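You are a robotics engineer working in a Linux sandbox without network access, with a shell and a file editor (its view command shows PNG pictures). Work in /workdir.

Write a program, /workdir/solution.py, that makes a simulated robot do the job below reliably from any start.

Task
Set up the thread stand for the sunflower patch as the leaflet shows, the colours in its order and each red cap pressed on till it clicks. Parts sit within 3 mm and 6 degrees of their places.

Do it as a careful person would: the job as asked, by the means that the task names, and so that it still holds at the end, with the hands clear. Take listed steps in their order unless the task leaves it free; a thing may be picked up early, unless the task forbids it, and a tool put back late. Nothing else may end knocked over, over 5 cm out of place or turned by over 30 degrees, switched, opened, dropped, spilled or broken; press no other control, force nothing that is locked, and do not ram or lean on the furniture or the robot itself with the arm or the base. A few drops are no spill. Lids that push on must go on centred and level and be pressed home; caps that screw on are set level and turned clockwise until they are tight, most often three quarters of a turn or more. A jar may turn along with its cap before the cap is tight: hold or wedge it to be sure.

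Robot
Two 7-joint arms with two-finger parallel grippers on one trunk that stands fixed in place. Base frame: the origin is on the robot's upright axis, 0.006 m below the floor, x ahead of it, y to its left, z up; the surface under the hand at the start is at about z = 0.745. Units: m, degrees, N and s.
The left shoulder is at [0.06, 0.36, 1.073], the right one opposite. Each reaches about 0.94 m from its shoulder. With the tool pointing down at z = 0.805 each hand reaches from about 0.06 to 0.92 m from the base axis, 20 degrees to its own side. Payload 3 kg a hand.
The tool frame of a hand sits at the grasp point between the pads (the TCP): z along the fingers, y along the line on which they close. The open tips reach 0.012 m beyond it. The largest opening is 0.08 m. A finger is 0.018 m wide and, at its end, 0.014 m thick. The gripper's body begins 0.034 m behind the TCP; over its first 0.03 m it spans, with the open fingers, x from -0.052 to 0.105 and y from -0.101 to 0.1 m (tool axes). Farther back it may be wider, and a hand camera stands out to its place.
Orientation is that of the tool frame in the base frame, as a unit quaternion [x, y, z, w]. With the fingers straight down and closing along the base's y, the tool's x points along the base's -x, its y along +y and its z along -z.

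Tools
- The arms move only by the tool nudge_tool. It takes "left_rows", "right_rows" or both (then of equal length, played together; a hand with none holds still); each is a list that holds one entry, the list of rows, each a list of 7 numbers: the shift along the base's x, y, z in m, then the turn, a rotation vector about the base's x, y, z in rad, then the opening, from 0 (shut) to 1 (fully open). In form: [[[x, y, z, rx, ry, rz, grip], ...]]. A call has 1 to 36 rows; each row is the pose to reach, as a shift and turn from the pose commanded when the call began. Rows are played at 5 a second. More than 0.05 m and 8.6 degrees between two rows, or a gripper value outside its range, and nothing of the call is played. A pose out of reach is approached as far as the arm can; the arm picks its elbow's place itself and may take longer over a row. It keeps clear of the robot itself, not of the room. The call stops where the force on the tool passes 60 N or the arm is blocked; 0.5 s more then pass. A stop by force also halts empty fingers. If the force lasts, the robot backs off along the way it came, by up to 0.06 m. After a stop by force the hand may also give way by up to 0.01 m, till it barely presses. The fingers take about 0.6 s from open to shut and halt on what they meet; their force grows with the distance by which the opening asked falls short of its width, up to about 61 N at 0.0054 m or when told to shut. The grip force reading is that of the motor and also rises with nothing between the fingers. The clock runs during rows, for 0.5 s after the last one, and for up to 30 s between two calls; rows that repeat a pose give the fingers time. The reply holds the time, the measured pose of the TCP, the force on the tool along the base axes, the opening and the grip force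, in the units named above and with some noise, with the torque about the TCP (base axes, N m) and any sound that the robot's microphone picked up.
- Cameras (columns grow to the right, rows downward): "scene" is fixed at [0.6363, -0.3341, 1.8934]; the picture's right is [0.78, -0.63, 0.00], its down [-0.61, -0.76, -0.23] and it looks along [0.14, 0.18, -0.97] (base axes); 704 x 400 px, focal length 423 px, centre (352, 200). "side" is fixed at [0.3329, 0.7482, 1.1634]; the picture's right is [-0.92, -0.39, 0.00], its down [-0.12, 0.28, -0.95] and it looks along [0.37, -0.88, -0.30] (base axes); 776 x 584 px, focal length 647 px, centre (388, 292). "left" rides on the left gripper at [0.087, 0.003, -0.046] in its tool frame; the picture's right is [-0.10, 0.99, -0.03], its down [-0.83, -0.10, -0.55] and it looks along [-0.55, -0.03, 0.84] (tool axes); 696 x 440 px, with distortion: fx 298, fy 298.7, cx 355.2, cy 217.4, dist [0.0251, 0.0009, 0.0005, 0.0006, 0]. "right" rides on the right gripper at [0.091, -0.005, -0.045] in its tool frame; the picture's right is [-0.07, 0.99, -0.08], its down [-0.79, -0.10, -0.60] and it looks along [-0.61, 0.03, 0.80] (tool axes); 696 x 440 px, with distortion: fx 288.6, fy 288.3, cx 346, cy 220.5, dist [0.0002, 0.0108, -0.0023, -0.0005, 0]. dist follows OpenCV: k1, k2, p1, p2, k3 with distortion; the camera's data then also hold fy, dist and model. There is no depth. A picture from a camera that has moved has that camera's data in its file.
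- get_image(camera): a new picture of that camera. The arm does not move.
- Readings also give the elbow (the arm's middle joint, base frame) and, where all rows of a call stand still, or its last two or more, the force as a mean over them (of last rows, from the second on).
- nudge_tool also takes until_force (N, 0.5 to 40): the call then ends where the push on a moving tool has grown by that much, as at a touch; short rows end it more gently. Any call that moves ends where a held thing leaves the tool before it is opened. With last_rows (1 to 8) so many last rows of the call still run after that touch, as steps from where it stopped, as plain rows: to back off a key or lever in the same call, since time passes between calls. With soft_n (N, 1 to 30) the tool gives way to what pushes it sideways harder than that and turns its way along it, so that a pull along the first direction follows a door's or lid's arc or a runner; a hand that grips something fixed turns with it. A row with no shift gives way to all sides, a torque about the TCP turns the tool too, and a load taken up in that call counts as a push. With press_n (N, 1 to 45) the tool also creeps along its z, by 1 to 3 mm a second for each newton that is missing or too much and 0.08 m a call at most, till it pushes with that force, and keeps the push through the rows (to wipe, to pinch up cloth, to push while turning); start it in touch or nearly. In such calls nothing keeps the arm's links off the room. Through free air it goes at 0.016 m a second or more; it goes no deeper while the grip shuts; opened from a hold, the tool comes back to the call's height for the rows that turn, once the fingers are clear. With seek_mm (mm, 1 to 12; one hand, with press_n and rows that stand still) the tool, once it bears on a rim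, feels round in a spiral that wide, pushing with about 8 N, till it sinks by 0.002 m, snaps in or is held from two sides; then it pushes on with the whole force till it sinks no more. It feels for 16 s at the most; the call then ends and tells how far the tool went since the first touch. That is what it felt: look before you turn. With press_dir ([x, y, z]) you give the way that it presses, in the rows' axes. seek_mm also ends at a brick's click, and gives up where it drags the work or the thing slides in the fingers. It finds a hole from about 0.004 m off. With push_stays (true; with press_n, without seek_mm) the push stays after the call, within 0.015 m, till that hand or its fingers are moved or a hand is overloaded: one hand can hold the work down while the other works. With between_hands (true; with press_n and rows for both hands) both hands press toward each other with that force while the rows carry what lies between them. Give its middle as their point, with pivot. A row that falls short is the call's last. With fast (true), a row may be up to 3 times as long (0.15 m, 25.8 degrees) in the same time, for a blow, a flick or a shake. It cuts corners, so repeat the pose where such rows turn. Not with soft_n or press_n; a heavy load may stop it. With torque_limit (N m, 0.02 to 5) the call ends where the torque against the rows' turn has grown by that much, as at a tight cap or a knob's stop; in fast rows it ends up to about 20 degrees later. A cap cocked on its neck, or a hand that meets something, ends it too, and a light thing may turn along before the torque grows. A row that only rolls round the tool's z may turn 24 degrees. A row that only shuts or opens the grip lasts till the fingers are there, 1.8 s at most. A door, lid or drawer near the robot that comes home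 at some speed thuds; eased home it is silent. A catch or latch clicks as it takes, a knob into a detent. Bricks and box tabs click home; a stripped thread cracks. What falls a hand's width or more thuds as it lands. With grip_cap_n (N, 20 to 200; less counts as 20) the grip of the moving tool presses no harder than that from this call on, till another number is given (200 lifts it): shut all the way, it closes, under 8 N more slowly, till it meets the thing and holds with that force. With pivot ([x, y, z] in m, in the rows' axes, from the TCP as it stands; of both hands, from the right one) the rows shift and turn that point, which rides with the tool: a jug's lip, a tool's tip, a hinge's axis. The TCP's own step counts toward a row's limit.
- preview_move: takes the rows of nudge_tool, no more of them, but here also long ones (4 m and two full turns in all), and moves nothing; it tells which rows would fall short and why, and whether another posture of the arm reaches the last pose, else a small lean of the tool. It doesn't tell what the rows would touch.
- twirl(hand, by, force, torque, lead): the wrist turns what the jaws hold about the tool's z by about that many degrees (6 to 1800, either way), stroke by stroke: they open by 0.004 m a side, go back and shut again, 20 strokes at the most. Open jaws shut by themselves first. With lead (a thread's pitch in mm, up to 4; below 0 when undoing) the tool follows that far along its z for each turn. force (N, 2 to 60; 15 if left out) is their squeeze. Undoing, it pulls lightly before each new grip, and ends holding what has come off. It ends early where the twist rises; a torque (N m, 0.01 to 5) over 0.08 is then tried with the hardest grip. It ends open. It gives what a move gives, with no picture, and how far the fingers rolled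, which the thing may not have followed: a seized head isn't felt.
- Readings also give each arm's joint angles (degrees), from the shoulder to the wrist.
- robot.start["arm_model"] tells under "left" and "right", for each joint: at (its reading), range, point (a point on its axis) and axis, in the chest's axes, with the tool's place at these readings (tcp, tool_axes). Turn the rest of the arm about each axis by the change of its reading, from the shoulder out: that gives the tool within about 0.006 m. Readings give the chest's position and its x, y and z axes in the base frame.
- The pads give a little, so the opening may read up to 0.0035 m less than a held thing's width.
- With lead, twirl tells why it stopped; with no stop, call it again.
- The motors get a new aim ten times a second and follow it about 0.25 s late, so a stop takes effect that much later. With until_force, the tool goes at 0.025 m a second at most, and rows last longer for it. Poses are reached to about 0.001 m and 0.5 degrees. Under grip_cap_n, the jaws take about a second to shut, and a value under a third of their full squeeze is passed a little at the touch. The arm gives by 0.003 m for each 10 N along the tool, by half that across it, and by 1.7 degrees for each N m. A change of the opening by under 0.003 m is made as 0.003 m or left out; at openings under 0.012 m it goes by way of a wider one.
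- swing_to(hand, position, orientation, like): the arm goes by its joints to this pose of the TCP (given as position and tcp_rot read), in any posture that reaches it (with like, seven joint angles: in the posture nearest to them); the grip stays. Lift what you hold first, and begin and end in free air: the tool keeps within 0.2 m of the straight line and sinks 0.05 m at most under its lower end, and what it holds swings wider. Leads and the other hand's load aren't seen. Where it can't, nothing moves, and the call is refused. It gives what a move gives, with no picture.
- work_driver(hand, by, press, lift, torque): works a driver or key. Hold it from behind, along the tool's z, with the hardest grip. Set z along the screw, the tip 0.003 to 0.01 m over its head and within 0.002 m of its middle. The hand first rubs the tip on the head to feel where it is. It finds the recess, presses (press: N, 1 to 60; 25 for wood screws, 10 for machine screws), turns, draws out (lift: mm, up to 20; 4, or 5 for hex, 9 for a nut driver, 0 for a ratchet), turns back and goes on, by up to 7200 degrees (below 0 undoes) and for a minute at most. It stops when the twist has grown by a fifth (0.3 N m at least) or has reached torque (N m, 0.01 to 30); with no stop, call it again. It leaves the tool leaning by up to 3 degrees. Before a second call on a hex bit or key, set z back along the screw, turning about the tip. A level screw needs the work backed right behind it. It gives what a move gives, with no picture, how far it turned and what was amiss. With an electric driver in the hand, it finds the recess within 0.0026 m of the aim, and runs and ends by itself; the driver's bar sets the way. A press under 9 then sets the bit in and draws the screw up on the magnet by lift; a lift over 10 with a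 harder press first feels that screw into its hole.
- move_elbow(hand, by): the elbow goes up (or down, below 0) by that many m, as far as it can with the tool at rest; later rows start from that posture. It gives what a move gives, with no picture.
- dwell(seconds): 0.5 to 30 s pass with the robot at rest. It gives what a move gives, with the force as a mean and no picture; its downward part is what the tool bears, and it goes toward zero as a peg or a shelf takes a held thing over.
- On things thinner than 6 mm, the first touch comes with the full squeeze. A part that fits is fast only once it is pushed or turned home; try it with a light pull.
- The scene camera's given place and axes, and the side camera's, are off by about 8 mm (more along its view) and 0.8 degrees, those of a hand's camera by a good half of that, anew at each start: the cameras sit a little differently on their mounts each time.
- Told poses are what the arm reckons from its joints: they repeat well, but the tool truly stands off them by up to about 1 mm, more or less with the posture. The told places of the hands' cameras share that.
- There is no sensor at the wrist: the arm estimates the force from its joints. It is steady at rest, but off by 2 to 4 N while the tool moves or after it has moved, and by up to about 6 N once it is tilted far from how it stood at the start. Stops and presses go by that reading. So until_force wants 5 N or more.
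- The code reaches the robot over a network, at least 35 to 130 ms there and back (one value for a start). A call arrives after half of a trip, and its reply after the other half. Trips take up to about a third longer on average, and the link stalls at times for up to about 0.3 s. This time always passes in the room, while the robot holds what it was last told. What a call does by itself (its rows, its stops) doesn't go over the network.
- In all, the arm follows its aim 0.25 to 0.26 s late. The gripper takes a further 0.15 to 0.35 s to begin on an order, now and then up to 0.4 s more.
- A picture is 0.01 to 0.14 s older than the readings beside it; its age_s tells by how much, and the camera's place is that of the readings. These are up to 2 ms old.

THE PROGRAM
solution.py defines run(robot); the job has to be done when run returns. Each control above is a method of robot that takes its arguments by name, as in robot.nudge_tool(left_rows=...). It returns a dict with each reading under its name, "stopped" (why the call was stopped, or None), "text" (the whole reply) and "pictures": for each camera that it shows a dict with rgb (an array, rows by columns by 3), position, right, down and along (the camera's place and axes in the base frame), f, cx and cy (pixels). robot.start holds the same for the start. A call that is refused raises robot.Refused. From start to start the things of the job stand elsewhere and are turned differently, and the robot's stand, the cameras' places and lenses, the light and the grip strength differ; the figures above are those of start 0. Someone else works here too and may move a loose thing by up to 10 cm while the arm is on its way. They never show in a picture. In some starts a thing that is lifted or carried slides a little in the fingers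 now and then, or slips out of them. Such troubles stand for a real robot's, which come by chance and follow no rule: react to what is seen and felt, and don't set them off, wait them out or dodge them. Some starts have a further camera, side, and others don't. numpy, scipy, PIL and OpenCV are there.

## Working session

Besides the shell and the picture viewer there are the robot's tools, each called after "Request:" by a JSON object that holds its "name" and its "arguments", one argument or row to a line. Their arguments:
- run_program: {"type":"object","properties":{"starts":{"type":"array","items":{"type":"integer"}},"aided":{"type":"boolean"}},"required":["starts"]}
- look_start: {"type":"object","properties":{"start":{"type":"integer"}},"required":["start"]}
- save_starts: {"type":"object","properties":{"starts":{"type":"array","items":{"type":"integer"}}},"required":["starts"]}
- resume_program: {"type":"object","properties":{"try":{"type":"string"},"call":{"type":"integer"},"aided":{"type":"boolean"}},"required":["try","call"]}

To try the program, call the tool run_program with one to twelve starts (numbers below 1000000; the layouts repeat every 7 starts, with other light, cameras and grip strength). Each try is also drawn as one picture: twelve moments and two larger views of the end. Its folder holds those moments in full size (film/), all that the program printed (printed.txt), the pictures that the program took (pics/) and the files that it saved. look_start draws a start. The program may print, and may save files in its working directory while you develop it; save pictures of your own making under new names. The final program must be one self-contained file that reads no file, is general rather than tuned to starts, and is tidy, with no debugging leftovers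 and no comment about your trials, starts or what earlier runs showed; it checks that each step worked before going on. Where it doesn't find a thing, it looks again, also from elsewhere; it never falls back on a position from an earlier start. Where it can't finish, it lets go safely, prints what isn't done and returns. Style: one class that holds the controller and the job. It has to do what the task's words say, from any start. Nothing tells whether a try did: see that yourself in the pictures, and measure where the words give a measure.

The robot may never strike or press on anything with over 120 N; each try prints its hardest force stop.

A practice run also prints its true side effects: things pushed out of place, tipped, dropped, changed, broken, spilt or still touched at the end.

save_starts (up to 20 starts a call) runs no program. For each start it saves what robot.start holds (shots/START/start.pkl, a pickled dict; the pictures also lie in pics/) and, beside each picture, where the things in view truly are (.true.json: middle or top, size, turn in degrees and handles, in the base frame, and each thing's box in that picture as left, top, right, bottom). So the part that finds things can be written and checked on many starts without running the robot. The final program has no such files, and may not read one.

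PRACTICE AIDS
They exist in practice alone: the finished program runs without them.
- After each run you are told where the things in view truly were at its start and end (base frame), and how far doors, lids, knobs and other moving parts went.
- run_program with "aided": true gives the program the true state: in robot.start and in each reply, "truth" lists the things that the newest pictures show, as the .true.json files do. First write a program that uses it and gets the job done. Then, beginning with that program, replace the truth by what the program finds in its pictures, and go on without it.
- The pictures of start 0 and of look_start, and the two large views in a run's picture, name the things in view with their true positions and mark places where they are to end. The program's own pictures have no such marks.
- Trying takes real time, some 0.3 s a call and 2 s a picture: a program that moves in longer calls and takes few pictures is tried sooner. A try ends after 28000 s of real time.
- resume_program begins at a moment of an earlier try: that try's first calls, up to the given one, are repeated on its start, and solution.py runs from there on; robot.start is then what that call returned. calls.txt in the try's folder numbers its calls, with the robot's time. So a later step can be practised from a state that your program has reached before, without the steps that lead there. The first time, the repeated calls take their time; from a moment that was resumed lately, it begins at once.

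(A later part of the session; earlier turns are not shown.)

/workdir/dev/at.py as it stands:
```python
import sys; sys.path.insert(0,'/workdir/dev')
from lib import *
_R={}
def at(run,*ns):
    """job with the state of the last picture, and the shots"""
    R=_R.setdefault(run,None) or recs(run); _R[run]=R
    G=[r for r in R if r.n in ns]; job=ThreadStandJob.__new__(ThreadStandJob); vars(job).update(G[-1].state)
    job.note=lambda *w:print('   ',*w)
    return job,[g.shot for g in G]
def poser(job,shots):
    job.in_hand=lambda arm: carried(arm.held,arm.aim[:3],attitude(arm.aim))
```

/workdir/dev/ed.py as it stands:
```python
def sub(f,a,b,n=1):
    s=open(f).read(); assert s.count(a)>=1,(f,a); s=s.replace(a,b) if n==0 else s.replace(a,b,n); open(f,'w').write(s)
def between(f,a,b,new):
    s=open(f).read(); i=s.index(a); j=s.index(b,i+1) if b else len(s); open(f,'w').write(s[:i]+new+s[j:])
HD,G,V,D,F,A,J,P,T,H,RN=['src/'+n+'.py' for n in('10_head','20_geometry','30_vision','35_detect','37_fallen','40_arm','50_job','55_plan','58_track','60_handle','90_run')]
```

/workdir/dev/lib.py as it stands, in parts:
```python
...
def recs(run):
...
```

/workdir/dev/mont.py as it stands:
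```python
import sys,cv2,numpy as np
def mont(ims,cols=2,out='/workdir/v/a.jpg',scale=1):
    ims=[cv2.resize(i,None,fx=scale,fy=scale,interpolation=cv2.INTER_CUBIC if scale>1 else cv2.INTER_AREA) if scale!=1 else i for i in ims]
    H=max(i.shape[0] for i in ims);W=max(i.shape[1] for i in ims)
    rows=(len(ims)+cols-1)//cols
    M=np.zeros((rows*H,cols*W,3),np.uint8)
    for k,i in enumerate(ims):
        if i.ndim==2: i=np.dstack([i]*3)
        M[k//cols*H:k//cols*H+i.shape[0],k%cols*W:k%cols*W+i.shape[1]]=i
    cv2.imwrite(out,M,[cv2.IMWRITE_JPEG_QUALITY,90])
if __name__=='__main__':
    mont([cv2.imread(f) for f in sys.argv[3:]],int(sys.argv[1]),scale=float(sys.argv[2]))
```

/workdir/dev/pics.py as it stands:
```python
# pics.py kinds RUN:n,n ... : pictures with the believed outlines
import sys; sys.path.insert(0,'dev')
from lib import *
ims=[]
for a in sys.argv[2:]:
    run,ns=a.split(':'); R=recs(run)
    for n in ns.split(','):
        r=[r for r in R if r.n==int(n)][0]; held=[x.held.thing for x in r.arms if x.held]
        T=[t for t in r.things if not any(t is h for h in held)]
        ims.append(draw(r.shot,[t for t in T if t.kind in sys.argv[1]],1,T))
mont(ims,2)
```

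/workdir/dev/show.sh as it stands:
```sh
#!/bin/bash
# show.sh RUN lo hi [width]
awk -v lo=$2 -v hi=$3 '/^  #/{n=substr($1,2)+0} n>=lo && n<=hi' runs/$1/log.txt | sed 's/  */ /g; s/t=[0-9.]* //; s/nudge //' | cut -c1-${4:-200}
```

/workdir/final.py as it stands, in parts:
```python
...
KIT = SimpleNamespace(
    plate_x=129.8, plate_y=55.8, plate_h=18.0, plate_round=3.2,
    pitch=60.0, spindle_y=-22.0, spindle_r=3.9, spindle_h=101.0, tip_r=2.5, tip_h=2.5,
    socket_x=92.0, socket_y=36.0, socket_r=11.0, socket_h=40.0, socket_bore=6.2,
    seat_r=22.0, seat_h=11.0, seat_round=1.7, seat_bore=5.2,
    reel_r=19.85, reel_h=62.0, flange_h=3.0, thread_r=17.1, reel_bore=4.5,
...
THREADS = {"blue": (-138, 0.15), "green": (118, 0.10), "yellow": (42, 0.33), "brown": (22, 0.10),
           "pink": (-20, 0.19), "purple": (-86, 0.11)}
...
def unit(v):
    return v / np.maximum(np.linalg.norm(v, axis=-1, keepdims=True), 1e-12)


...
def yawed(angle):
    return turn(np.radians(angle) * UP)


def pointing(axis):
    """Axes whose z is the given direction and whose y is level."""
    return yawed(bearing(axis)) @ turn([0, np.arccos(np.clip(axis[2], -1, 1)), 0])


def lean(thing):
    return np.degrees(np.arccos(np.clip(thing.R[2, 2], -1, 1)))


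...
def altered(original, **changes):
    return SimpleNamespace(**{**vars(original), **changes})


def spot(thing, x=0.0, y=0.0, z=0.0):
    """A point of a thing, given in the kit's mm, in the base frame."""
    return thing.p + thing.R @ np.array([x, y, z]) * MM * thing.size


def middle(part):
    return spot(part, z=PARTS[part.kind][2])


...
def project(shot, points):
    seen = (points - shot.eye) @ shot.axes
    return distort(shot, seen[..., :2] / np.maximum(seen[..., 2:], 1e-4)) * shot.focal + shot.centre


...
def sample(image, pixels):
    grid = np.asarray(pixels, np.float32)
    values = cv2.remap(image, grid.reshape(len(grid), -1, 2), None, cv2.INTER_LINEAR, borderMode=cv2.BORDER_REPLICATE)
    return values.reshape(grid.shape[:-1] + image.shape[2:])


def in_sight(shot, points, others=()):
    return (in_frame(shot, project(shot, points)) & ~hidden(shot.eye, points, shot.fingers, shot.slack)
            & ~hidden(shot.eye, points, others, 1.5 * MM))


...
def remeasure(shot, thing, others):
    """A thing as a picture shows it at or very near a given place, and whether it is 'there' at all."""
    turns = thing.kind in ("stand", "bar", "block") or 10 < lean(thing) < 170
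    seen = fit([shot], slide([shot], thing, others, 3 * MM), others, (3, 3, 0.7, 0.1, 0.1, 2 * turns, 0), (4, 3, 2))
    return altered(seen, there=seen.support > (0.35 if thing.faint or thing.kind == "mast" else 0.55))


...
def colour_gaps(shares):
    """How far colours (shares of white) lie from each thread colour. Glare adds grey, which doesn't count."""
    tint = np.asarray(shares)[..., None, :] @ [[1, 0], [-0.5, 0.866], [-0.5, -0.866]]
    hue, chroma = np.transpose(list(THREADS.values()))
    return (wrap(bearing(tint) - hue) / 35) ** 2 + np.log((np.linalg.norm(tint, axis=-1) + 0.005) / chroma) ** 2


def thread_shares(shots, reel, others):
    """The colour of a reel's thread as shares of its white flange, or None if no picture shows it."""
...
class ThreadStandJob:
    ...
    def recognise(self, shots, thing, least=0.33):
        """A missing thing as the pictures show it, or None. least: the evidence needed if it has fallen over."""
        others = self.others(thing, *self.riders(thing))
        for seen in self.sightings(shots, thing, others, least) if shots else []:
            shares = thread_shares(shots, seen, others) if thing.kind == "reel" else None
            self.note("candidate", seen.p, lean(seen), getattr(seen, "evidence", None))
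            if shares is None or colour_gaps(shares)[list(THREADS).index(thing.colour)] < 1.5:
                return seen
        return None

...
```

Request:
{"name": "run_program", "arguments": {
  "starts": [39,40,41,42,43,44,45]
}}

```text
start 39: the program ran to its end; ended at 809 s after 324 calls; force stops 0; side effects: none; picture: runs/025_start39/film.png
truly, at the start (base frame, m): thread stand base middle [0.77, -0.036, 0.797], turned -87.0 degrees; reel seat middle [0.686, -0.215, 0.754], turned -117.0 degrees; yellow embroidery reel middle [0.867, 0.214, 0.778], turned -89.0 degrees; reel seat middle [0.579, -0.348, 0.754], turned -86.0 degrees; blue embroidery reel middle [0.677, 0.1, 0.778], turned -111.0 degrees; reel seat middle [0.614, -0.284, 0.754], turned -82.0 degrees; brown embroidery reel middle [0.787, 0.228, 0.778], turned -147.0 degrees; reel seat middle [0.643, -0.431, 0.754], turned -117.0 degrees; green embroidery reel middle [0.676, 0.202, 0.778], turned -115.0 degrees; guide mast middle [0.925, -0.332, 0.832], turned -145.0 degrees; guide mast middle [0.897, -0.382, 0.832], turned 105.0 degrees; thread guide bar middle [0.62, -0.091, 0.754], turned -79.0 degrees; reel cap middle [0.812, -0.262, 0.754], turned -136.0 degrees; reel cap middle [0.74, -0.255, 0.754], turned -67.0 degrees; reel cap middle [0.802, -0.407, 0.754], turned -120.0 degrees; reel cap middle [0.801, -0.469, 0.754], turned -90.0 degrees
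truly, at the end (base frame, m): thread stand base middle [0.77, -0.036, 0.797], turned -87.0 degrees; reel seat middle [0.744, 0.05, 0.771], turned -105.0 degrees; yellow embroidery reel middle [0.745, 0.05, 0.806], turned -97.0 degrees; reel seat middle [0.75, -0.066, 0.771], turned -31.0 degrees; blue embroidery reel middle [0.747, -0.008, 0.806], turned -70.0 degrees; reel seat middle [0.747, -0.008, 0.771], turned -51.0 degrees; brown embroidery reel middle [0.75, -0.066, 0.806], turned -138.0 degrees; reel seat middle [0.752, -0.124, 0.771], turned -64.0 degrees; green embroidery reel middle [0.752, -0.124, 0.806], turned -157.0 degrees; guide mast middle [0.8, 0.055, 0.841], turned -101.0 degrees; guide mast middle [0.809, -0.123, 0.841], turned 164.0 degrees; thread guide bar middle [0.805, -0.034, 0.908], turned 93.0 degrees; reel cap middle [0.747, -0.008, 0.843], turned -134.0 degrees; reel cap middle [0.744, 0.05, 0.843], turned -70.0 degrees; reel cap middle [0.75, -0.066, 0.843], turned -93.0 degrees; reel cap middle [0.752, -0.124, 0.843], turned -65.0 degrees
The thread stand is set up: yellow, blue, brown, green

start 40: the program ran to its end; ended at 1374 s after 459 calls; force stops 0; side effects: none; picture: runs/025_start40/film.png
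truly, at the start (base frame, m): thread stand base middle [0.775, -0.109, 0.779], turned -103.0 degrees; reel seat middle [0.559, -0.302, 0.737], turned -107.0 degrees; brown embroidery reel middle [0.7, 0.214, 0.761], turned -75.0 degrees; reel seat middle [0.551, -0.415, 0.737], turned -101.0 degrees; yellow embroidery reel middle [0.826, 0.227, 0.761], turned -105.0 degrees; reel seat middle [0.633, -0.295, 0.737], turned -86.0 degrees; green embroidery reel middle [0.608, 0.067, 0.761], turned -75.0 degrees; reel seat middle [0.651, -0.402, 0.737], turned -109.0 degrees; blue embroidery reel middle [0.771, 0.077, 0.761], turned -74.0 degrees; guide mast middle [0.835, -0.383, 0.812], turned -90.0 degrees; guide mast middle [0.815, -0.436, 0.812], turned 15.0 degrees; thread guide bar middle [0.591, -0.126, 0.738], turned -101.0 degrees; reel cap middle [0.718, -0.282, 0.738], turned -73.0 degrees; reel cap middle [0.717, -0.338, 0.738], turned -77.0 degrees; reel cap middle [0.725, -0.41, 0.738], turned -127.0 degrees; reel cap middle [0.725, -0.502, 0.738], turned -122.0 degrees
truly, at the end (base frame, m): thread stand base middle [0.777, -0.109, 0.779], turned -103.0 degrees; reel seat middle [0.763, -0.076, 0.754], turned -75.0 degrees; brown embroidery reel middle [0.776, -0.021, 0.788], turned -121.0 degrees; reel seat middle [0.738, -0.186, 0.754], turned -34.0 degrees; yellow embroidery reel middle [0.763, -0.076, 0.788], turned -27.0 degrees; reel seat middle [0.776, -0.022, 0.754], turned -75.0 degrees; green embroidery reel middle [0.75, -0.132, 0.788], turned -159.0 degrees; reel seat middle [0.751, -0.132, 0.754], turned -87.0 degrees; blue embroidery reel middle [0.738, -0.186, 0.788], turned -37.0 degrees; guide mast middle [0.829, -0.032, 0.822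], turned -31.0 degrees; guide mast middle [0.79, -0.201, 0.822], turned 167.0 degrees; thread guide bar middle [0.81, -0.116, 0.886], turned -103.0 degrees; reel cap middle [0.775, -0.021, 0.824], turned -98.0 degrees; reel cap middle [0.763, -0.076, 0.824], turned -70.0 degrees; reel cap middle [0.75, -0.132, 0.824], turned -90.0 degrees; reel cap middle [0.737, -0.187, 0.824], turned -105.0 degrees
The thread stand is set up: brown, yellow, green, blue

start 41: the program ran to its end; ended at 647 s after 208 calls; force stops 0; side effects: none; picture: runs/025_start41/film.png
truly, at the start (base frame, m): thread stand base middle [0.757, -0.036, 0.797], turned -105.0 degrees; reel seat middle [0.578, -0.272, 0.754], turned -94.0 degrees; yellow embroidery reel middle [0.937, 0.215, 0.778], turned -133.0 degrees; reel seat middle [0.569, -0.397, 0.754], turned -87.0 degrees; blue embroidery reel middle [0.849, 0.136, 0.778], turned -90.0 degrees; reel seat middle [0.688, -0.28, 0.754], turned -98.0 degrees; brown embroidery reel middle [0.617, 0.24, 0.778], turned -93.0 degrees; reel seat middle [0.636, -0.403, 0.754], turned -86.0 degrees; green embroidery reel middle [0.76, 0.216, 0.778], turned -117.0 degrees; guide mast middle [0.857, -0.256, 0.831], turned -146.0 degrees; guide mast middle [0.862, -0.313, 0.831], turned -177.0 degrees; thread guide bar middle [0.588, -0.081, 0.755], turned -99.0 degrees; reel cap middle [0.682, -0.21, 0.755], turned -121.0 degrees; reel cap middle [0.736, -0.215, 0.755], turned -143.0 degrees; reel cap middle [0.751, -0.36, 0.755], turned -130.0 degrees; reel cap middle [0.861, -0.38, 0.755], turned -93.0 degrees
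truly, at the end (base frame, m): thread stand base middle [0.807, -0.052, 0.797], turned -110.0 degrees; reel seat middle [0.817, 0.035, 0.771], turned -41.0 degrees; yellow embroidery reel middle [0.817, 0.035, 0.806], turned -163.0 degrees; reel seat middle [0.777, -0.072, 0.771], turned -33.0 degrees; blue embroidery reel middle [0.797, -0.018, 0.806], turned -99.0 degrees; reel seat middle [0.798, -0.019, 0.771], turned -62.0 degrees; brown embroidery reel middle [0.937, -0.097, 0.767], turned 174.0 degrees; reel seat middle [0.758, -0.126, 0.771], turned -45.0 degrees; green embroidery reel middle [0.758, -0.126, 0.806], turned -135.0 degrees; guide mast middle [0.857, -0.256, 0.831], turned -146.0 degrees; guide mast middle [0.862, -0.313, 0.831], turned -177.0 degrees; thread guide bar middle [0.588, -0.081, 0.755], turned -99.0 degrees; reel cap middle [0.682, -0.21, 0.755], turned -121.0 degrees; reel cap middle [0.736, -0.215, 0.755], turned -143.0 degrees; reel cap middle [0.751, -0.36, 0.755], turned -130.0 degrees; reel cap middle [0.861, -0.38, 0.755], turned -93.0 degrees
Stopped: a reel could not be brought into its place
Not done: the steps for reel, cap, mast, bar

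start 42: the program ran to its end; ended at 979 s after 375 calls; force stops 0; side effects: none; picture: runs/025_start42/film.png
truly, at the start (base frame, m): thread stand base middle [0.8, -0.06, 0.794], turned -123.0 degrees; reel seat middle [0.691, -0.264, 0.751], turned -146.0 degrees; brown embroidery reel middle [0.704, 0.26, 0.775], turned -133.0 degrees; reel seat middle [0.525, -0.393, 0.751], turned -112.0 degrees; yellow embroidery reel middle [0.897, 0.197, 0.775], turned -112.0 degrees; reel seat middle [0.585, -0.316, 0.751], turned -66.0 degrees; green embroidery reel middle [0.627, 0.025, 0.775], turned -105.0 degrees; reel seat middle [0.647, -0.369, 0.751], turned -87.0 degrees; blue embroidery reel middle [0.828, 0.132, 0.775], turned -98.0 degrees; guide mast middle [0.897, -0.375, 0.828], turned 45.0 degrees; guide mast middle [0.849, -0.408, 0.828], turned -57.0 degrees; thread guide bar middle [0.606, -0.115, 0.752], turned -126.0 degrees; reel cap middle [0.797, -0.26, 0.752], turned -107.0 degrees; reel cap middle [0.773, -0.302, 0.752], turned -133.0 degrees; reel cap middle [0.733, -0.396, 0.752], turned -105.0 degrees; reel cap middle [0.729, -0.488, 0.752], turned -87.0 degrees
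truly, at the end (base frame, m): thread stand base middle [0.801, -0.06, 0.794], turned -123.0 degrees; reel seat middle [0.83, 0.024, 0.768], turned -116.0 degrees; brown embroidery reel middle [0.83, 0.024, 0.803], turned -172.0 degrees; reel seat middle [0.736, -0.12, 0.768], turned -55.0 degrees; yellow embroidery reel middle [0.798, -0.024, 0.803], turned 26.0 degrees; reel seat middle [0.798, -0.025, 0.768], turned -23.0 degrees; green embroidery reel middle [0.767, -0.072, 0.803], turned -104.0 degrees; reel seat middle [0.768, -0.072, 0.768], turned -43.0 degrees; blue embroidery reel middle [0.737, -0.121, 0.803], turned -57.0 degrees; guide mast middle [0.877, -0.004, 0.837], turned 109.0 degrees; guide mast middle [1.071, -0.079, 0.751], turned 10.0 degrees; thread guide bar middle [0.606, -0.115, 0.752], turned -126.0 degrees; reel cap middle [0.829, 0.024, 0.839], turned -111.0 degrees; reel cap middle [0.798, -0.024, 0.839], turned -152.0 degrees; reel cap middle [0.767, -0.073, 0.839], turned -112.0 degrees; reel cap middle [0.736, -0.121, 0.839], turned -89.0 degrees
Stopped: a mast could not be brought into its place
Not done: the steps for mast, bar

start 43: the program ran to its end; ended at 794 s after 329 calls; force stops 0; side effects: none; picture: runs/025_start43/film.png
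truly, at the start (base frame, m): thread stand base middle [0.768, 0.183, 0.78], turned -90.0 degrees; reel seat middle [0.584, 0.03, 0.736], turned -120.0 degrees; brown embroidery reel middle [0.716, 0.482, 0.761], turned -110.0 degrees; reel seat middle [0.627, -0.178, 0.736], turned -88.0 degrees; yellow embroidery reel middle [0.829, 0.419, 0.761], turned -65.0 degrees; reel seat middle [0.625, -0.057, 0.736], turned -65.0 degrees; green embroidery reel middle [0.594, 0.378, 0.761], turned -111.0 degrees; reel seat middle [0.72, -0.228, 0.736], turned -108.0 degrees; blue embroidery reel middle [0.717, 0.367, 0.761], turned -78.0 degrees; guide mast middle [0.856, -0.101, 0.814], turned 22.0 degrees; guide mast middle [0.876, -0.155, 0.814], turned 102.0 degrees; thread guide bar middle [0.59, 0.205, 0.737], turned -85.0 degrees; reel cap middle [0.737, -0.047, 0.737], turned -125.0 degrees; reel cap middle [0.742, 0.005, 0.737], turned -75.0 degrees; reel cap middle [0.796, -0.058, 0.737], turned -36.0 degrees; reel cap middle [0.785, -0.192, 0.737], turned -71.0 degrees
truly, at the end (base frame, m): thread stand base middle [0.768, 0.183, 0.78], turned -90.0 degrees; reel seat middle [0.746, 0.27, 0.754], turned -135.0 degrees; brown embroidery reel middle [0.746, 0.269, 0.789], turned -167.0 degrees; reel seat middle [0.747, 0.154, 0.754], turned -60.0 degrees; yellow embroidery reel middle [0.746, 0.212, 0.789], turned -42.0 degrees; reel seat middle [0.747, 0.212, 0.754], turned -49.0 degrees; green embroidery reel middle [0.747, 0.154, 0.789], turned -69.0 degrees; reel seat middle [0.747, 0.096, 0.754], turned -89.0 degrees; blue embroidery reel middle [0.747, 0.096, 0.789], turned -32.0 degrees; guide mast middle [0.937, 0.235, 0.737], turned -12.0 degrees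; guide mast middle [0.802, 0.272, 0.824], turned 134.0 degrees; thread guide bar middle [0.59, 0.205, 0.737], turned -85.0 degrees; reel cap middle [0.746, 0.212, 0.826], turned -127.0 degrees; reel cap middle [0.746, 0.27, 0.826], turned -116.0 degrees; reel cap middle [0.747, 0.154, 0.826], turned -35.0 degrees; reel cap middle [0.747, 0.096, 0.826], turned -59.0 degrees
Stopped: a mast could not be brought into its place
Not done: the steps for mast, bar

start 44: the program ran to its end; ended at 656 s after 284 calls; force stops 0; side effects: none; picture: runs/025_start44/film.png
truly, at the start (base frame, m): thread stand base middle [0.782, -0.091, 0.787], turned -131.0 degrees; reel seat middle [0.56, -0.301, 0.743], turned -121.0 degrees; green embroidery reel middle [0.735, 0.117, 0.768], turned -63.0 degrees; reel seat middle [0.585, -0.384, 0.743], turned -112.0 degrees; brown embroidery reel middle [0.784, 0.249, 0.768], turned -90.0 degrees; reel seat middle [0.687, -0.334, 0.743], turned -87.0 degrees; blue embroidery reel middle [0.878, 0.091, 0.768], turned -92.0 degrees; reel seat middle [0.651, -0.442, 0.743], turned -101.0 degrees; yellow embroidery reel middle [0.924, 0.198, 0.768], turned -88.0 degrees; guide mast middle [0.848, -0.41, 0.822], turned 52.0 degrees; guide mast middle [0.848, -0.469, 0.822], turned 9.0 degrees; thread guide bar middle [0.624, -0.133, 0.744], turned -122.0 degrees; reel cap middle [0.839, -0.294, 0.744], turned -53.0 degrees; reel cap middle [0.76, -0.267, 0.744], turned -75.0 degrees; reel cap middle [0.634, -0.307, 0.744], turned -99.0 degrees; reel cap middle [0.715, -0.491, 0.744], turned -54.0 degrees
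truly, at the end (base frame, m): thread stand base middle [0.783, -0.091, 0.787], turned -131.0 degrees; reel seat middle [0.825, -0.009, 0.761], turned -70.0 degrees; green embroidery reel middle [0.825, -0.01, 0.797], turned -100.0 degrees; reel seat middle [0.747, -0.1, 0.761], turned -45.0 degrees; brown embroidery reel middle [0.786, -0.055, 0.797], turned -79.0 degrees; reel seat middle [0.785, -0.055, 0.761], turned -58.0 degrees; blue embroidery reel middle [0.747, -0.1, 0.797], turned -101.0 degrees; reel seat middle [0.708, -0.144, 0.761], turned -59.0 degrees; yellow embroidery reel middle [0.708, -0.144, 0.797], turned -100.0 degrees; guide mast middle [0.99, -0.182, 0.743], turned 140.0 degrees; guide mast middle [0.869, -0.046, 0.832], turned 47.0 degrees; thread guide bar middle [0.624, -0.133, 0.744], turned -122.0 degrees; reel cap middle [0.786, -0.055, 0.834], turned -76.0 degrees; reel cap middle [0.825, -0.01, 0.834], turned -11.0 degrees; reel cap middle [0.747, -0.099, 0.834], turned -68.0 degrees; reel cap middle [0.708, -0.144, 0.834], turned -61.0 degrees
Stopped: a mast could not be brought into its place
Not done: the steps for mast, bar

start 45: the program ran to its end; ended at 552 s after 160 calls; force stops 0; side effects: none; picture: runs/025_start45/film.png
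truly, at the start (base frame, m): thread stand base middle [0.808, -0.103, 0.786], turned -73.0 degrees; reel seat middle [0.538, -0.237, 0.741], turned -120.0 degrees; brown embroidery reel middle [0.646, 0.162, 0.767], turned -115.0 degrees; reel seat middle [0.538, -0.352, 0.741], turned -104.0 degrees; yellow embroidery reel middle [0.785, 0.186, 0.767], turned -57.0 degrees; reel seat middle [0.621, -0.356, 0.741], turned -90.0 degrees; blue embroidery reel middle [0.702, 0.121, 0.767], turned -134.0 degrees; reel seat middle [0.583, -0.428, 0.741], turned -93.0 degrees; green embroidery reel middle [0.615, 0.069, 0.767], turned -86.0 degrees; guide mast middle [0.866, -0.358, 0.822], turned -177.0 degrees; guide mast middle [0.883, -0.415, 0.822], turned 35.0 degrees; thread guide bar middle [0.652, -0.134, 0.742], turned -104.0 degrees; reel cap middle [0.741, -0.315, 0.742], turned -135.0 degrees; reel cap middle [0.687, -0.371, 0.742], turned -91.0 degrees; reel cap middle [0.695, -0.43, 0.742], turned -115.0 degrees; reel cap middle [0.724, -0.524, 0.742], turned -51.0 degrees
truly, at the end (base frame, m): thread stand base middle [0.81, -0.019, 0.786], turned -77.0 degrees; reel seat middle [0.768, 0.064, 0.759], turned -79.0 degrees; brown embroidery reel middle [0.662, 0.052, 0.755], turned -22.0 degrees; reel seat middle [0.781, 0.006, 0.759], turned -35.0 degrees; yellow embroidery reel middle [0.785, 0.186, 0.767], turned -57.0 degrees; reel seat middle [0.794, -0.053, 0.759], turned -33.0 degrees; blue embroidery reel middle [0.699, 0.126, 0.767], turned -140.0 degrees; reel seat middle [0.808, -0.111, 0.759], turned -26.0 degrees; green embroidery reel middle [0.615, 0.069, 0.767], turned -86.0 degrees; guide mast middle [0.866, -0.358, 0.822],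 turned -177.0 degrees; guide mast middle [0.883, -0.415, 0.822], turned 35.0 degrees; thread guide bar middle [0.652, -0.134, 0.742], turned -104.0 degrees; reel cap middle [0.741, -0.315, 0.742], turned -135.0 degrees; reel cap middle [0.687, -0.371, 0.742], turned -91.0 degrees; reel cap middle [0.695, -0.43, 0.742], turned -115.0 degrees; reel cap middle [0.724, -0.524, 0.742], turned -51.0 degrees
Stopped: a reel was lost and not found again
Not done: the steps for reel, cap, mast, bar
```

```bash
cd /workdir && for s in 39 40 41 42 43 44 45; do echo "== $s"; awk '/^  #/{n=$1} /FORCED|LOST|found again|drag|meeting|laid down|candidate|STOPOVER/{print n, $0}' runs/025_start$s/log.txt | sed 's/  */ /g' | cut -c1-150 | grep -v candidate; done
```

```text
== 39
#86 FORCED DROP [ 0.76 0.0682 0.9541 -3.0068 20.0262 -0.068 ]
#89 [34] LOST reel [ 0.7447 0.0499 0.9326 -7.0873 19.9576 0.0828]
#104 [35] found again reel [0.7445 0.05 0.7476] [0.8449 0.2052 0.7475] 0.0000
#255 FORCED DROP [ 0.8093 -0.1239 0.9783 -7.3406 28.0969 0.08 ]
#258 [54] LOST mast [ 0.8086 -0.1238 0.9595 -7.1732 28.2856 0.1526]
#271 [64] found again mast [ 0.8091 -0.1235 0.7476] [ 0.7928 -0.1175 0.7847] 103.2143
#276 [79] meeting 1.0649 [ 0.62 0. 0.9476 -105. -45. 0. ] [ 0.6247 0.0165 0.9943 255.1216 50.9883 -0.1664]
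== 40
#36 [20] LOST seat [ 0.6333 -0.2955 0.8367 -34.9184 27.8157 -0.1099]
#43 [21] found again seat [ 0.633 -0.2953 0.7317] [ 0.6366 -0.2945 0.7317] 0.0000
#113 FORCED DROP [ 0.7994 0.0893 0.9372 32.9344 28.0212 0.0394]
#116 [36] LOST reel [ 0.7795 -0.005 0.9376 23.7159 28.1827 0.1189]
#124 [56] found again reel [ 0.7795 -0.0049 0.7317] [0.8392 0.078 0.7503] 90.0000
#124 [56] drag reel left [ 0.8603 0.115 0.7789 -15. 21. 0. ] [0.0272 0.0293 0. ]
#136 [78] found again reel [0.8392 0.078 0.7503] [0.907 0.1488 0.7503] 90.0000
#136 [78] drag reel left [ 0.8732 0.1312 0.7774 -15. 28. 0. ] [-0.0068 -0.0073 0. ]
#146 [98] found again reel [0.907 0.1488 0.7503] [0.903 0.1405 0.7503] 90.0000
#146 [99] drag reel left [ 0.8689 0.1233 0.7774 -15. 28. 0. ] [0.0069 0.0072 0. ]
#156 [120] found again reel [0.903 0.1405 0.7503] [0.9103 0.1452 0.7503] 90.0000
#156 [120] drag reel left [ 0.8762 0.1279 0.7774 -15. 28. 0. ] [-0.0069 -0.0072 0. ]
#166 [141] found again reel [0.9103 0.1452 0.7503] [0.9036 0.1377 0.7503] 90.0000
#166 [141] drag reel left [ 0.8776 0.1288 0.7774 -15. 28. 0. ] [0.0069 0.0072 0. ]
#176 [160] found again reel [0.9036 0.1377 0.7503] [0.912 0.1426 0.7503] 90.0000
#176 [160] drag reel left [ 0.8781 0.1252 0.7774 -15. 28. 0. ] [-0.0069 -0.0073 0. ]
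#186 [179] found again reel [0.912 0.1426 0.7503] [0.9062 0.135 0.7503] 90.0000
#186 [179] drag reel left [ 0.8802 0.1261 0.7774 -15. 28. 0. ] [-0.0069 -0.0072 0. ]
#196 [199] found again reel [0.9062 0.135 0.7503] [0.9006 0.1272 0.7503] 90.0000
#196 [200] drag reel left [ 0.8746 0.1183 0.7774 -15. 28. 0. ] [0.0069 0.0072 0. ]
#206 [219] found again reel [0.9006 0.1272 0.7503] [0.9087 0.1323 0.7503] 90.0000
#206 [219] drag reel left [ 0.8747 0.1149 0.7774 -15. 28. 0. ] [-0.0069 -0.0072 0. ]
#216 [239] found again reel [0.9087 0.1323 0.7503] [0.903 0.1238 0.7503] 90.0000
#221 [245] meeting 3.9901 [ 0.62 0. 0.9317 120. -45. 45. ] [ 0.6075 -0.0182 0.9476 -260.9408 64.5935 -43.1644]
#372 FORCED DROP [ 0.7999 -0.2718 0.9579 -11.0699 28.2046 0.0257]
#375 [263] LOST mast [ 0.7907 -0.2006 0.9584 -3.2511 28.1351 -0.2484]
#388 [272] found again mast [ 0.7902 -0.2011 0.7317] [ 0.786 -0.3422 0.7369] 90.0000
#396 [278] laid down mast [ 0.6771 0.096 0.7466 10.7647 14.7778 -0.0069]
#405 [284] found again mast [0.5776 0.0771 0.7372] [0.5618 0.0767 0.7369] 90.0000
#413 [294] found again mast [0.5618 0.0767 0.7369] [0.5758 0.0799 0.7369] 90.0000
#418 [302] meeting 0.7924 [ 0.62 0. 0.9317 105. -45. 0. ] [ 0.6284 -0.0311 0.9677 -255.1873 58.0154 0.1547]
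== 41
#43 [24] found again stand [ 0.7562 -0.0358 0.7478] [ 0.8067 -0.0529 0.748 ] 0.0000
#125 FORCED DROP [ 0.7459 -0.0087 0.9415 9.2698 19.9618 -0.1259]
#128 [38] LOST reel [ 0.778 -0.0713 0.9417 9.5783 20.0714 -0.531 ]
#142 [74] found again reel [ 0.7777 -0.0717 0.7478] [ 0.9209 -0.1 0.7667] 90.0000
#142 [74] drag reel right [ 0.891 -0.1408 0.792 -15. 35. 0. ] [0.0082 0.0289 0. ]
#153 [91] found again reel [ 0.9209 -0.1 0.7667] [ 0.9232 -0.136 0.7667] 90.0000
#153 [93] drag reel right [ 0.9066 -0.1302 0.792 0. 35. 0. ] [0.0041 0.0196 0. ]
#178 [146] found again reel [ 0.9232 -0.136 0.7667] [ 0.9325 -0.1163 0.7667] 90.0000
#178 [146] drag reel right [ 0.9165 -0.1151 0.792 15. 35. 0. ] [-0.0018 -0.0098 0. ]
#189 [166] found again reel [ 0.9325 -0.1163 0.7667] [ 0.9328 -0.1268 0.7667] 90.0000
== 42
#60 [25] LOST seat [ 0.6475 -0.3684 0.8438 -34.7777 27.8967 0.0032]
#67 [26] found again seat [ 0.6472 -0.3682 0.7453] [ 0.6486 -0.3675 0.7453] 0.0000
#117 FORCED DROP [ 0.8289 0.043 0.9647 16.8392 27.8922 0.118 ]
#120 [36] LOST reel [ 0.7994 -0.0235 0.9647 17.3995 27.8402 -0.0488]
#141 [95] found again reel [ 0.7993 -0.0236 0.7453] [0.7218 0.0666 0.7642] 90.0000
#146 [117] meeting 2.7895 [ 0.62 0. 0.9453 240. 75. 15. ] [ 0.6022 -0.0148 0.9753 -254.1417 45.9099 -31.7547]
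#307 FORCED DROP [ 0.7956 -0.1981 0.962 -5.9276 27.8744 0.1409]
#310 [132] LOST mast [ 0.7831 -0.1509 0.9561 -2.9735 27.5468 -0.097 ]
#374 [178] found again mast [ 0.7822 -0.1511 0.7453] [ 1.0794 -0.1238 0.7505] 90.0000
== 43
#120 [38] found again reel [0.6425 0.5409 0.73 ] [0.6421 0.5409 0.73 ] 0.0000
#127 FORCED DROP [ 0.6374 0.3179 0.9246 29.9226 20.2152 -0.1904]
#130 [41] LOST reel [ 0.6927 0.2367 0.9242 40.0267 20.3295 -0.0506]
#140 [42] found again reel [0.6926 0.2366 0.73 ] [0.6549 0.2927 0.73 ] 0.0000
#245 [58] plan mast -92.0000 right 0.4757 [ 0.857 -0.1007 0.8616 0. 35. -0. ] STOPOVER
#269 FORCED DROP [ 0.8034 0.1606 0.9605 3.8924 27.9919 0.0037]
#272 [59] LOST mast [ 0.8027 0.2498 0.9607 8.6206 27.9596 -0.0194]
#293 [71] found again mast [0.8023 0.2497 0.73 ] [0.9182 0.1594 0.7442] 93.7405
#293 [72] plan mast -92.0000 right 0.4278 [ 0.8763 -0.1556 0.8616 -9.91 35. -0. ] STOPOVER
== 44
#101 FORCED DROP [ 0.7863 0.0857 0.9449 18.6834 20.0384 0.2062]
#104 [32] LOST reel [ 0.7863 -0.0081 0.9451 12.406 19.9581 0.2667]
#112 [33] found again reel [ 0.786 -0.008 0.7376] [0.786 0.0543 0.7376] 0.0000
#246 FORCED DROP [ 0.8648 -0.2173 0.9589 -8.864 28.0613 -0.059 ]
#249 [49] LOST mast [ 0.8686 -0.1193 0.9587 1.7508 28.1268 -0.0842]
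#256 [54] found again mast [ 0.8685 -0.1195 0.7376] [ 0.909 -0.2007 0.743 ] 90.0000
#256 [54] drag mast right [ 0.9068 -0.1904 0.7587 30. 28. 0. ] [-0.0229 -0.0662 0. ]
#267 [59] found again mast [ 0.909 -0.2007 0.743 ] [ 0.9403 -0.2394 0.743 ] 90.0000
== 45
#42 [26] found again stand [ 0.807 -0.103 0.7354] [ 0.8094 -0.0185 0.7353] 0.0000
#96 FORCED DROP [ 0.734 0.0929 0.9432 10.1455 27.8616 -0.0827]
#99 [35] LOST reel [ 0.7666 0.0635 0.9339 3.0589 27.7931 -0.0482]
```

```bash
cd /workdir && dev/show.sh 025_start45 99 165 120 | grep -v "^ #[0-9]* [lr] " | head -60; python3 dev/pics.py reel,stand 025_start45:102,104,106 2>&1 | tail -3
```

```text
 #99 dwell r n=1 d=[0 0 0] {'seconds': 2} -> [0.7666, 0.0635, 0.9339] F[1.4, 0.4, 0.2] w0.0/6.2 q[18, 50, 20, 71, -43, 4
[35] LOST reel [ 0.7666 0.0635 0.9339 3.0589 27.7931 -0.0482]
 #102 look right
 #104 look right
 #107 look left
[52] candidate [0.6504 0.0236 0.7552] 90.0000 0.4818
[52] candidate [0.6504 0.0236 0.7552] 90.0000 0.4818
[52] candidate [0.6504 0.0236 0.7552] 90.0000 0.4806
[52] candidate [0.6504 0.0236 0.7552] 90.0000 0.4767
[52] candidate [0.6726 0.0813 0.7552] 90.0000 0.4218
 #109 look left
 #111 look left
 #113 look left
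 #115 look left
 #117 look left
 #119 look left
[93] candidate [0.6501 0.0237 0.7552] 90.0000 0.3852
[93] candidate [0.6501 0.0237 0.7552] 90.0000 0.3787
[93] candidate [0.6501 0.0237 0.7552] 90.0000 0.3787
[93] candidate [0.6501 0.0237 0.7552] 90.0000 0.3786
[93] candidate [0.6501 0.0237 0.7552] 90.0000 0.3786
[93] candidate [0.6501 0.0237 0.7552] 90.0000 0.3786
 #122 look right
 #124 look right
 #126 look right
 #128 look right
 #130 look right
 #132 look right
 #135 look left
 #137 look left
 #139 look left
 #141 look left
 #143 look left
 #145 look left
 #147 move_ r n=1 d=[0 0 0] {'hand': 'right', 'by': 0.3} -> [0.45, -0.4796, 1.0356] F[-0.7, -1.6, -0.7] w0.0799/0.0 q[-1
 #149 look right
 #151 look right
 #153 look right
 #155 look right
 #157 look right
 #159 look right
[200] candidate [0.6504 0.0236 0.7552] 90.0000 0.4818
[200] candidate [0.6504 0.0236 0.7552] 90.0000 0.4818
[200] candidate [0.6504 0.0236 0.7552] 90.0000 0.4806
[200] candidate [0.6504 0.0236 0.7552] 90.0000 0.4767
[200] candidate [0.6726 0.0813 0.7552] 90.0000 0.4218
[237] candidate [0.6501 0.0237 0.7552] 90.0000 0.3852
[237] candidate [0.6501 0.0237 0.7552] 90.0000 0.3787
[237] candidate [0.6501 0.0237 0.7552] 90.0000 0.3787
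[237] candidate [0.6501 0.0237 0.7552] 90.0000 0.3786
[237] candidate [0.6501 0.0237 0.7552] 90.0000 0.3786
[237] candidate [0.6501 0.0237 0.7552] 90.0000 0.3786
cpu 322.8721
    r=[r for r in R if r.n==int(n)][0]; held=[x.held.thing for x in r.arms if x.held]
      ~~~~~~~~~~~~~~~~~~~~~~~~~~~~~^^^
IndexError: list index out of range
```

```bash
cd /workdir; ls runs/025_start45/pics | wc -l; ls runs/025_start45; grep -n "def thread_shares" -B12 -A32 src/35_detect.py; python3 - <<'EOF'
import sys; sys.path.insert(0,'dev')
from lib import *
R=recs('025_start45'); print([r.n for r in R])
EOF
```

```text
122
calls.txt
film
film.png
log.txt
pics
printed.txt
recs.pkl
solution.py
174-        for thing, (x, y, yaw) in zip(things, step[first_thing:first_shot].reshape(-1, 3)):
175-            thing.p, thing.R = thing.p + [x, y, step[12]], turn(yaw * UP) @ thing.R
176-            thing.size *= 1 + step[13]
177-
178-
179-def colour_gaps(shares):
180-    """How far colours (shares of white) lie from each thread colour. Glare adds grey, which doesn't count."""
181-    tint = np.asarray(shares)[..., None, :] @ [[1, 0], [-0.5, 0.866], [-0.5, -0.866]]
182-    hue, chroma = np.transpose(list(THREADS.values()))
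183-    return (wrap(bearing(tint) - hue) / 35) ** 2 + np.log((np.linalg.norm(tint, axis=-1) + 0.005) / chroma) ** 2
184-
185-
186:def thread_shares(shots, reel, others):
187-    """The colour of a reel's thread as shares of its white flange, or None if no picture shows it."""
188-    ring = np.array([yawed(angle)[:, 0] for angle in range(0, 360, 15)])
189-    wall = np.array([spot(reel, *(out[:2] * KIT.thread_r), z) for z in (15, 25, 35, 45) for out in ring])
190-    top = np.array([spot(reel, *(out[:2] * 12), KIT.reel_h) for out in ring])
191-    shares = []
192-    for shot in shots:
193-        facing = (unit(shot.eye - wall) * np.tile(ring @ reel.R.T, (4, 1))).sum(1) > 0.25
194-        shown, top_shown = facing & in_sight(shot, wall, others), in_sight(shot, top, others)
195-        if shown.any() and top_shown.any():
196-            white = np.median(sample(shot.rgb, project(shot, top[top_shown])), 0)
197-            shares += list(sample(shot.rgb, project(shot, wall[shown])) / white)
198-    return np.median(shares, 0) if len(shares) >= 8 else None
199-
200-
201-def leaflet_guesses(shot, table):
202-    """Leaflets that would stand on a long straight edge of a large light patch."""
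203-    for contour in blobs(shot, LIGHT):
204-        if cv2.contourArea(contour) < 5000:
205-            continue
206-        corners = at_height(shot, cv2.approxPolyDP(contour, 3, True)[:, 0], table)
207-        for a, b in zip(corners, np.roll(corners, -1, 0)):
208-            size = span(a, b) / (KIT.leaflet_w * MM)
209-            if 0.7 < size < 1.2 and a[1] - b[1] > 0.15 and span((a + b) / 2, TABLE_MIDDLE) < 0.8:
210-                slope = turn([np.radians(KIT.leaflet_slope), 0, 0])
211-                yield make("leaflet", (a + b) / 2, yawed(bearing(b - a)) @ slope, size)
212-
213-
214-def read_order(shot, leaflet, others):
215-    """The colours that a picture of the leaflet shows from left to right, and their misfit."""
216-    page = np.array([KIT.leaflet_w, KIT.leaflet_h])
217-    middles = (np.array(list(DRAWN_REELS.values()))[:, None] + np.arange(4)[:, None] * DRAWN_STEP - [0.5, 0]) * page
218-    patch = np.array(list(itertools.product((-2, 0, 2), (-2, 0, 2))))
[3, 5, 7, 10, 12, 14, 16, 18, 21, 23, 25, 29, 31, 36, 38, 40, 42, 45, 50, 52, 58, 63, 65, 70, 75, 77, 83, 88, 90, 92, 102, 104, 107, 109, 111, 113, 115, 117, 119, 122, 124, 126, 128, 130, 132, 135, 137, 139, 141, 143, 145, 149, 151, 153, 155, 157, 159]
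```

```bash
cd /workdir && cat > /tmp/p.py <<'EOF'
import sys; sys.path.insert(0,'dev')
from ed import *
between(D,'def thread_shares(','def leaflet_guesses','''def thread_shares(shots, reel, others):
    """The colour of a reel's thread as shares of its white flanges, or None if no picture shows it."""
    ring = np.array([yawed(angle)[:, 0] for angle in range(0, 360, 15)])
    wall = np.array([spot(reel, *(out[:2] * KIT.thread_r), z) for z in (15, 25, 35, 45) for out in ring])
    shares = []
    for shot in shots:
        slant = unit(shot.eye - middle(reel)) @ reel.R[:, 2]
        flange = np.array([spot(reel, *(out[:2] * 12), KIT.reel_h * (slant > 0)) for out in ring])
        facing = (unit(shot.eye - wall) * np.tile(ring @ reel.R.T, (4, 1))).sum(1) > 0.25
        shown, flange_shown = facing & in_sight(shot, wall, others), in_sight(shot, flange, others)
        if shown.any() and flange_shown.any() and abs(slant) > 0.35:
            white = np.median(sample(shot.rgb, project(shot, flange[flange_shown])), 0)
            shares += list(sample(shot.rgb, project(shot, wall[shown])) / white)
    return np.median(shares, 0) if len(shares) >= 8 else None


''')
EOF
python3 /tmp/p.py; cat > /tmp/t.py <<'EOF'
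import sys,re; sys.path.insert(0,'dev')
from at import *
for run in ('025_start45','025_start40','025_start41','025_start42'):
    R=recs(run); done=0
    for i,r in enumerate(R):
        nxt=R[min(i+3,len(R)-1)]
        ly=[t for t in nxt.things if t.kind=='reel' and lean(t)>45]
        if run.endswith('45') and 100<r.n<120:
            t=[t for t in r.things if t.colour=='brown'][0]
            a,b=np.array([0.6504,0.0236,0.7552]),np.array([0.6726,0.0813,0.7552]); ly=[altered(t,p=a,R=pointing(unit(b-a)))]
        if ly:
            t=ly[0]; others=[o for o in r.things if o.colour!=t.colour]
            s=remeasure(r.shot,t,others)
            if s.there and s.share>0.4 and done<8:
                sh=thread_shares([r.shot],s,others); done+=1
                print(run,r.n,t.colour,round(float(unit(r.shot.eye-middle(t))@t.R[:,2]),2),sh,None if sh is None else colour_gaps(sh).round(1))
EOF
python3 /tmp/t.py
```

```text
025_start45 102 brown 0.1 None None
025_start45 104 brown -0.35 [0.6677 0.3952 0.2374] [21.6  9.4  0.4  1.8  1.9 10.9]
025_start45 107 brown 0.47 [0.6847 0.4065 0.2767] [20.7  9.8  0.5  1.7  1.6 10.3]
025_start45 109 brown 0.46 [0.574  0.3456 0.2177] [21.1  9.1  0.4  1.3  1.6 10.4]
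025_start45 113 brown 0.73 None None
025_start45 115 brown 0.22 None None
025_start45 117 brown -0.17 None None
025_start45 119 brown 0.46 [0.7697 0.4405 0.2417] [22.2  9.9  0.5  2.4  2.2 11.6]
025_start40 119 yellow -0.52 [1.5858 1.3067 0.4058] [28.9  9.8  1.4  6.1  6.7 19.6]
025_start40 122 yellow -0.75 [1.7813 1.4272 0.3801] [29.9 10.7  1.8  6.9  7.1 20.2]
025_start40 124 yellow -0.33 None None
025_start40 131 yellow 0.36 [1.4006 1.12   0.3443] [29.   9.4  1.1  5.5  6.1 18.7]
025_start40 133 yellow 0.79 [1.7535 1.5116 0.6314] [28.4  9.4  1.3  6.   6.6 19.7]
025_start40 136 yellow 0.1 None None
025_start40 142 yellow -0.01 None None
025_start40 144 yellow 0.54 [1.5115 1.2038 0.4047] [29.3  9.7  1.2  5.7  6.1 18.7]
025_start41 138 brown 0.03 None None
025_start41 140 brown 0.6 [0.9631 0.6655 0.5643] [19.7 10.5  0.6  1.7  1.4  9.6]
025_start41 142 brown -0.09 None None
025_start41 149 brown -0.08 None None
025_start41 151 brown -0.45 [0.8988 0.5139 0.4026] [19.7 11.4  0.8  2.4  1.6  9.9]
025_start41 153 brown 0.15 None None
025_start41 173 brown 0.58 [0.62   0.3775 0.2837] [19.8  9.8  0.6  1.3  1.3  9.5]
025_start41 176 brown 0.28 None None
025_start42 137 yellow 0.35 [1.0831 0.8874 0.1392] [27.6  8.6  1.   5.2  6.2 19.1]
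025_start42 139 yellow -0.09 None None
025_start42 141 yellow 0.58 [1.2684 1.0758 0.3184] [27.6  8.6  1.   5.3  6.2 19.2]
025_start42 143 yellow -0.43 [1.2248 0.9718 0.1966] [28.5  9.2  1.1  5.5  6.1 18.9]
```

```bash
cd /workdir && cat > /tmp/p.py <<'EOF'
import sys; sys.path.insert(0,'dev')
from ed import *
sub(D,'''    shares = []
    for shot in shots:
        slant''','''    lit = 0.4 + 0.6 * abs(reel.R[2, 2])  # a flange on edge gets less light
    shares = []
    for shot in shots:
        slant''')
sub(D,"flange[flange_shown])), 0)\n","flange[flange_shown])), 0) / lit\n")
sub(T,'''            if shares is None or colour_gaps(shares)[list(THREADS).index(thing.colour)] < 1.5:
                return seen
''','''            if shares is None or could_be(shares, thing.colour):
                return seen
''')
sub(D,'''def thread_shares(''','''def could_be(shares, colour):
    gaps = dict(zip(THREADS, colour_gaps(shares)))
    return gaps[colour] < min(gaps.values()) + 0.5


def thread_shares(''')
EOF
python3 /tmp/p.py; python3 /tmp/t.py | grep -v None | awk '{print $1,$2,$3,$(NF-5),$(NF-4),$(NF-3),$(NF-2),$(NF-1),$NF}' | head -20
```

```text
025_start45 104 brown [20.7 7.8 0.9 0.2 1.4 9.5]
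025_start45 107 brown [19.9 8.3 1.1 0.2 1.2 8.9]
025_start45 109 brown [20.6 7.8 1.2 0.1 1.5 9.3]
025_start45 119 brown [20.9 8. 0.6 0.4 1.4 9.8]
025_start40 119 yellow [26.1 6.3 0.1 2.6 4.3 16.3]
025_start40 122 yellow [26.8 6.9 0.2 3.1 4.5 16.6]
025_start40 131 yellow [26.4 6.1 0. 2.2 4. 15.6]
025_start40 133 yellow [25.7 6. 0.1 2.6 4.4 16.5]
025_start40 144 yellow [26.7 6.4 0. 2.3 3.9 15.5]
025_start41 140 brown [18.9 9. 1.3 0.2 1. 8.3]
025_start41 151 brown [18.5 9.5 1.1 0.5 0.9 8.2]
025_start41 173 brown [19.3 8.6 1.5 0.1 1.2 8.5]
025_start42 137 yellow [25.2 5.5 0. 2.2 4.2 16.1]
025_start42 141 yellow [25.2 5.5 0. 2.2 4.3 16.2]
025_start42 143 yellow [26. 5.9 0. 2.2 4.1 15.8]
```

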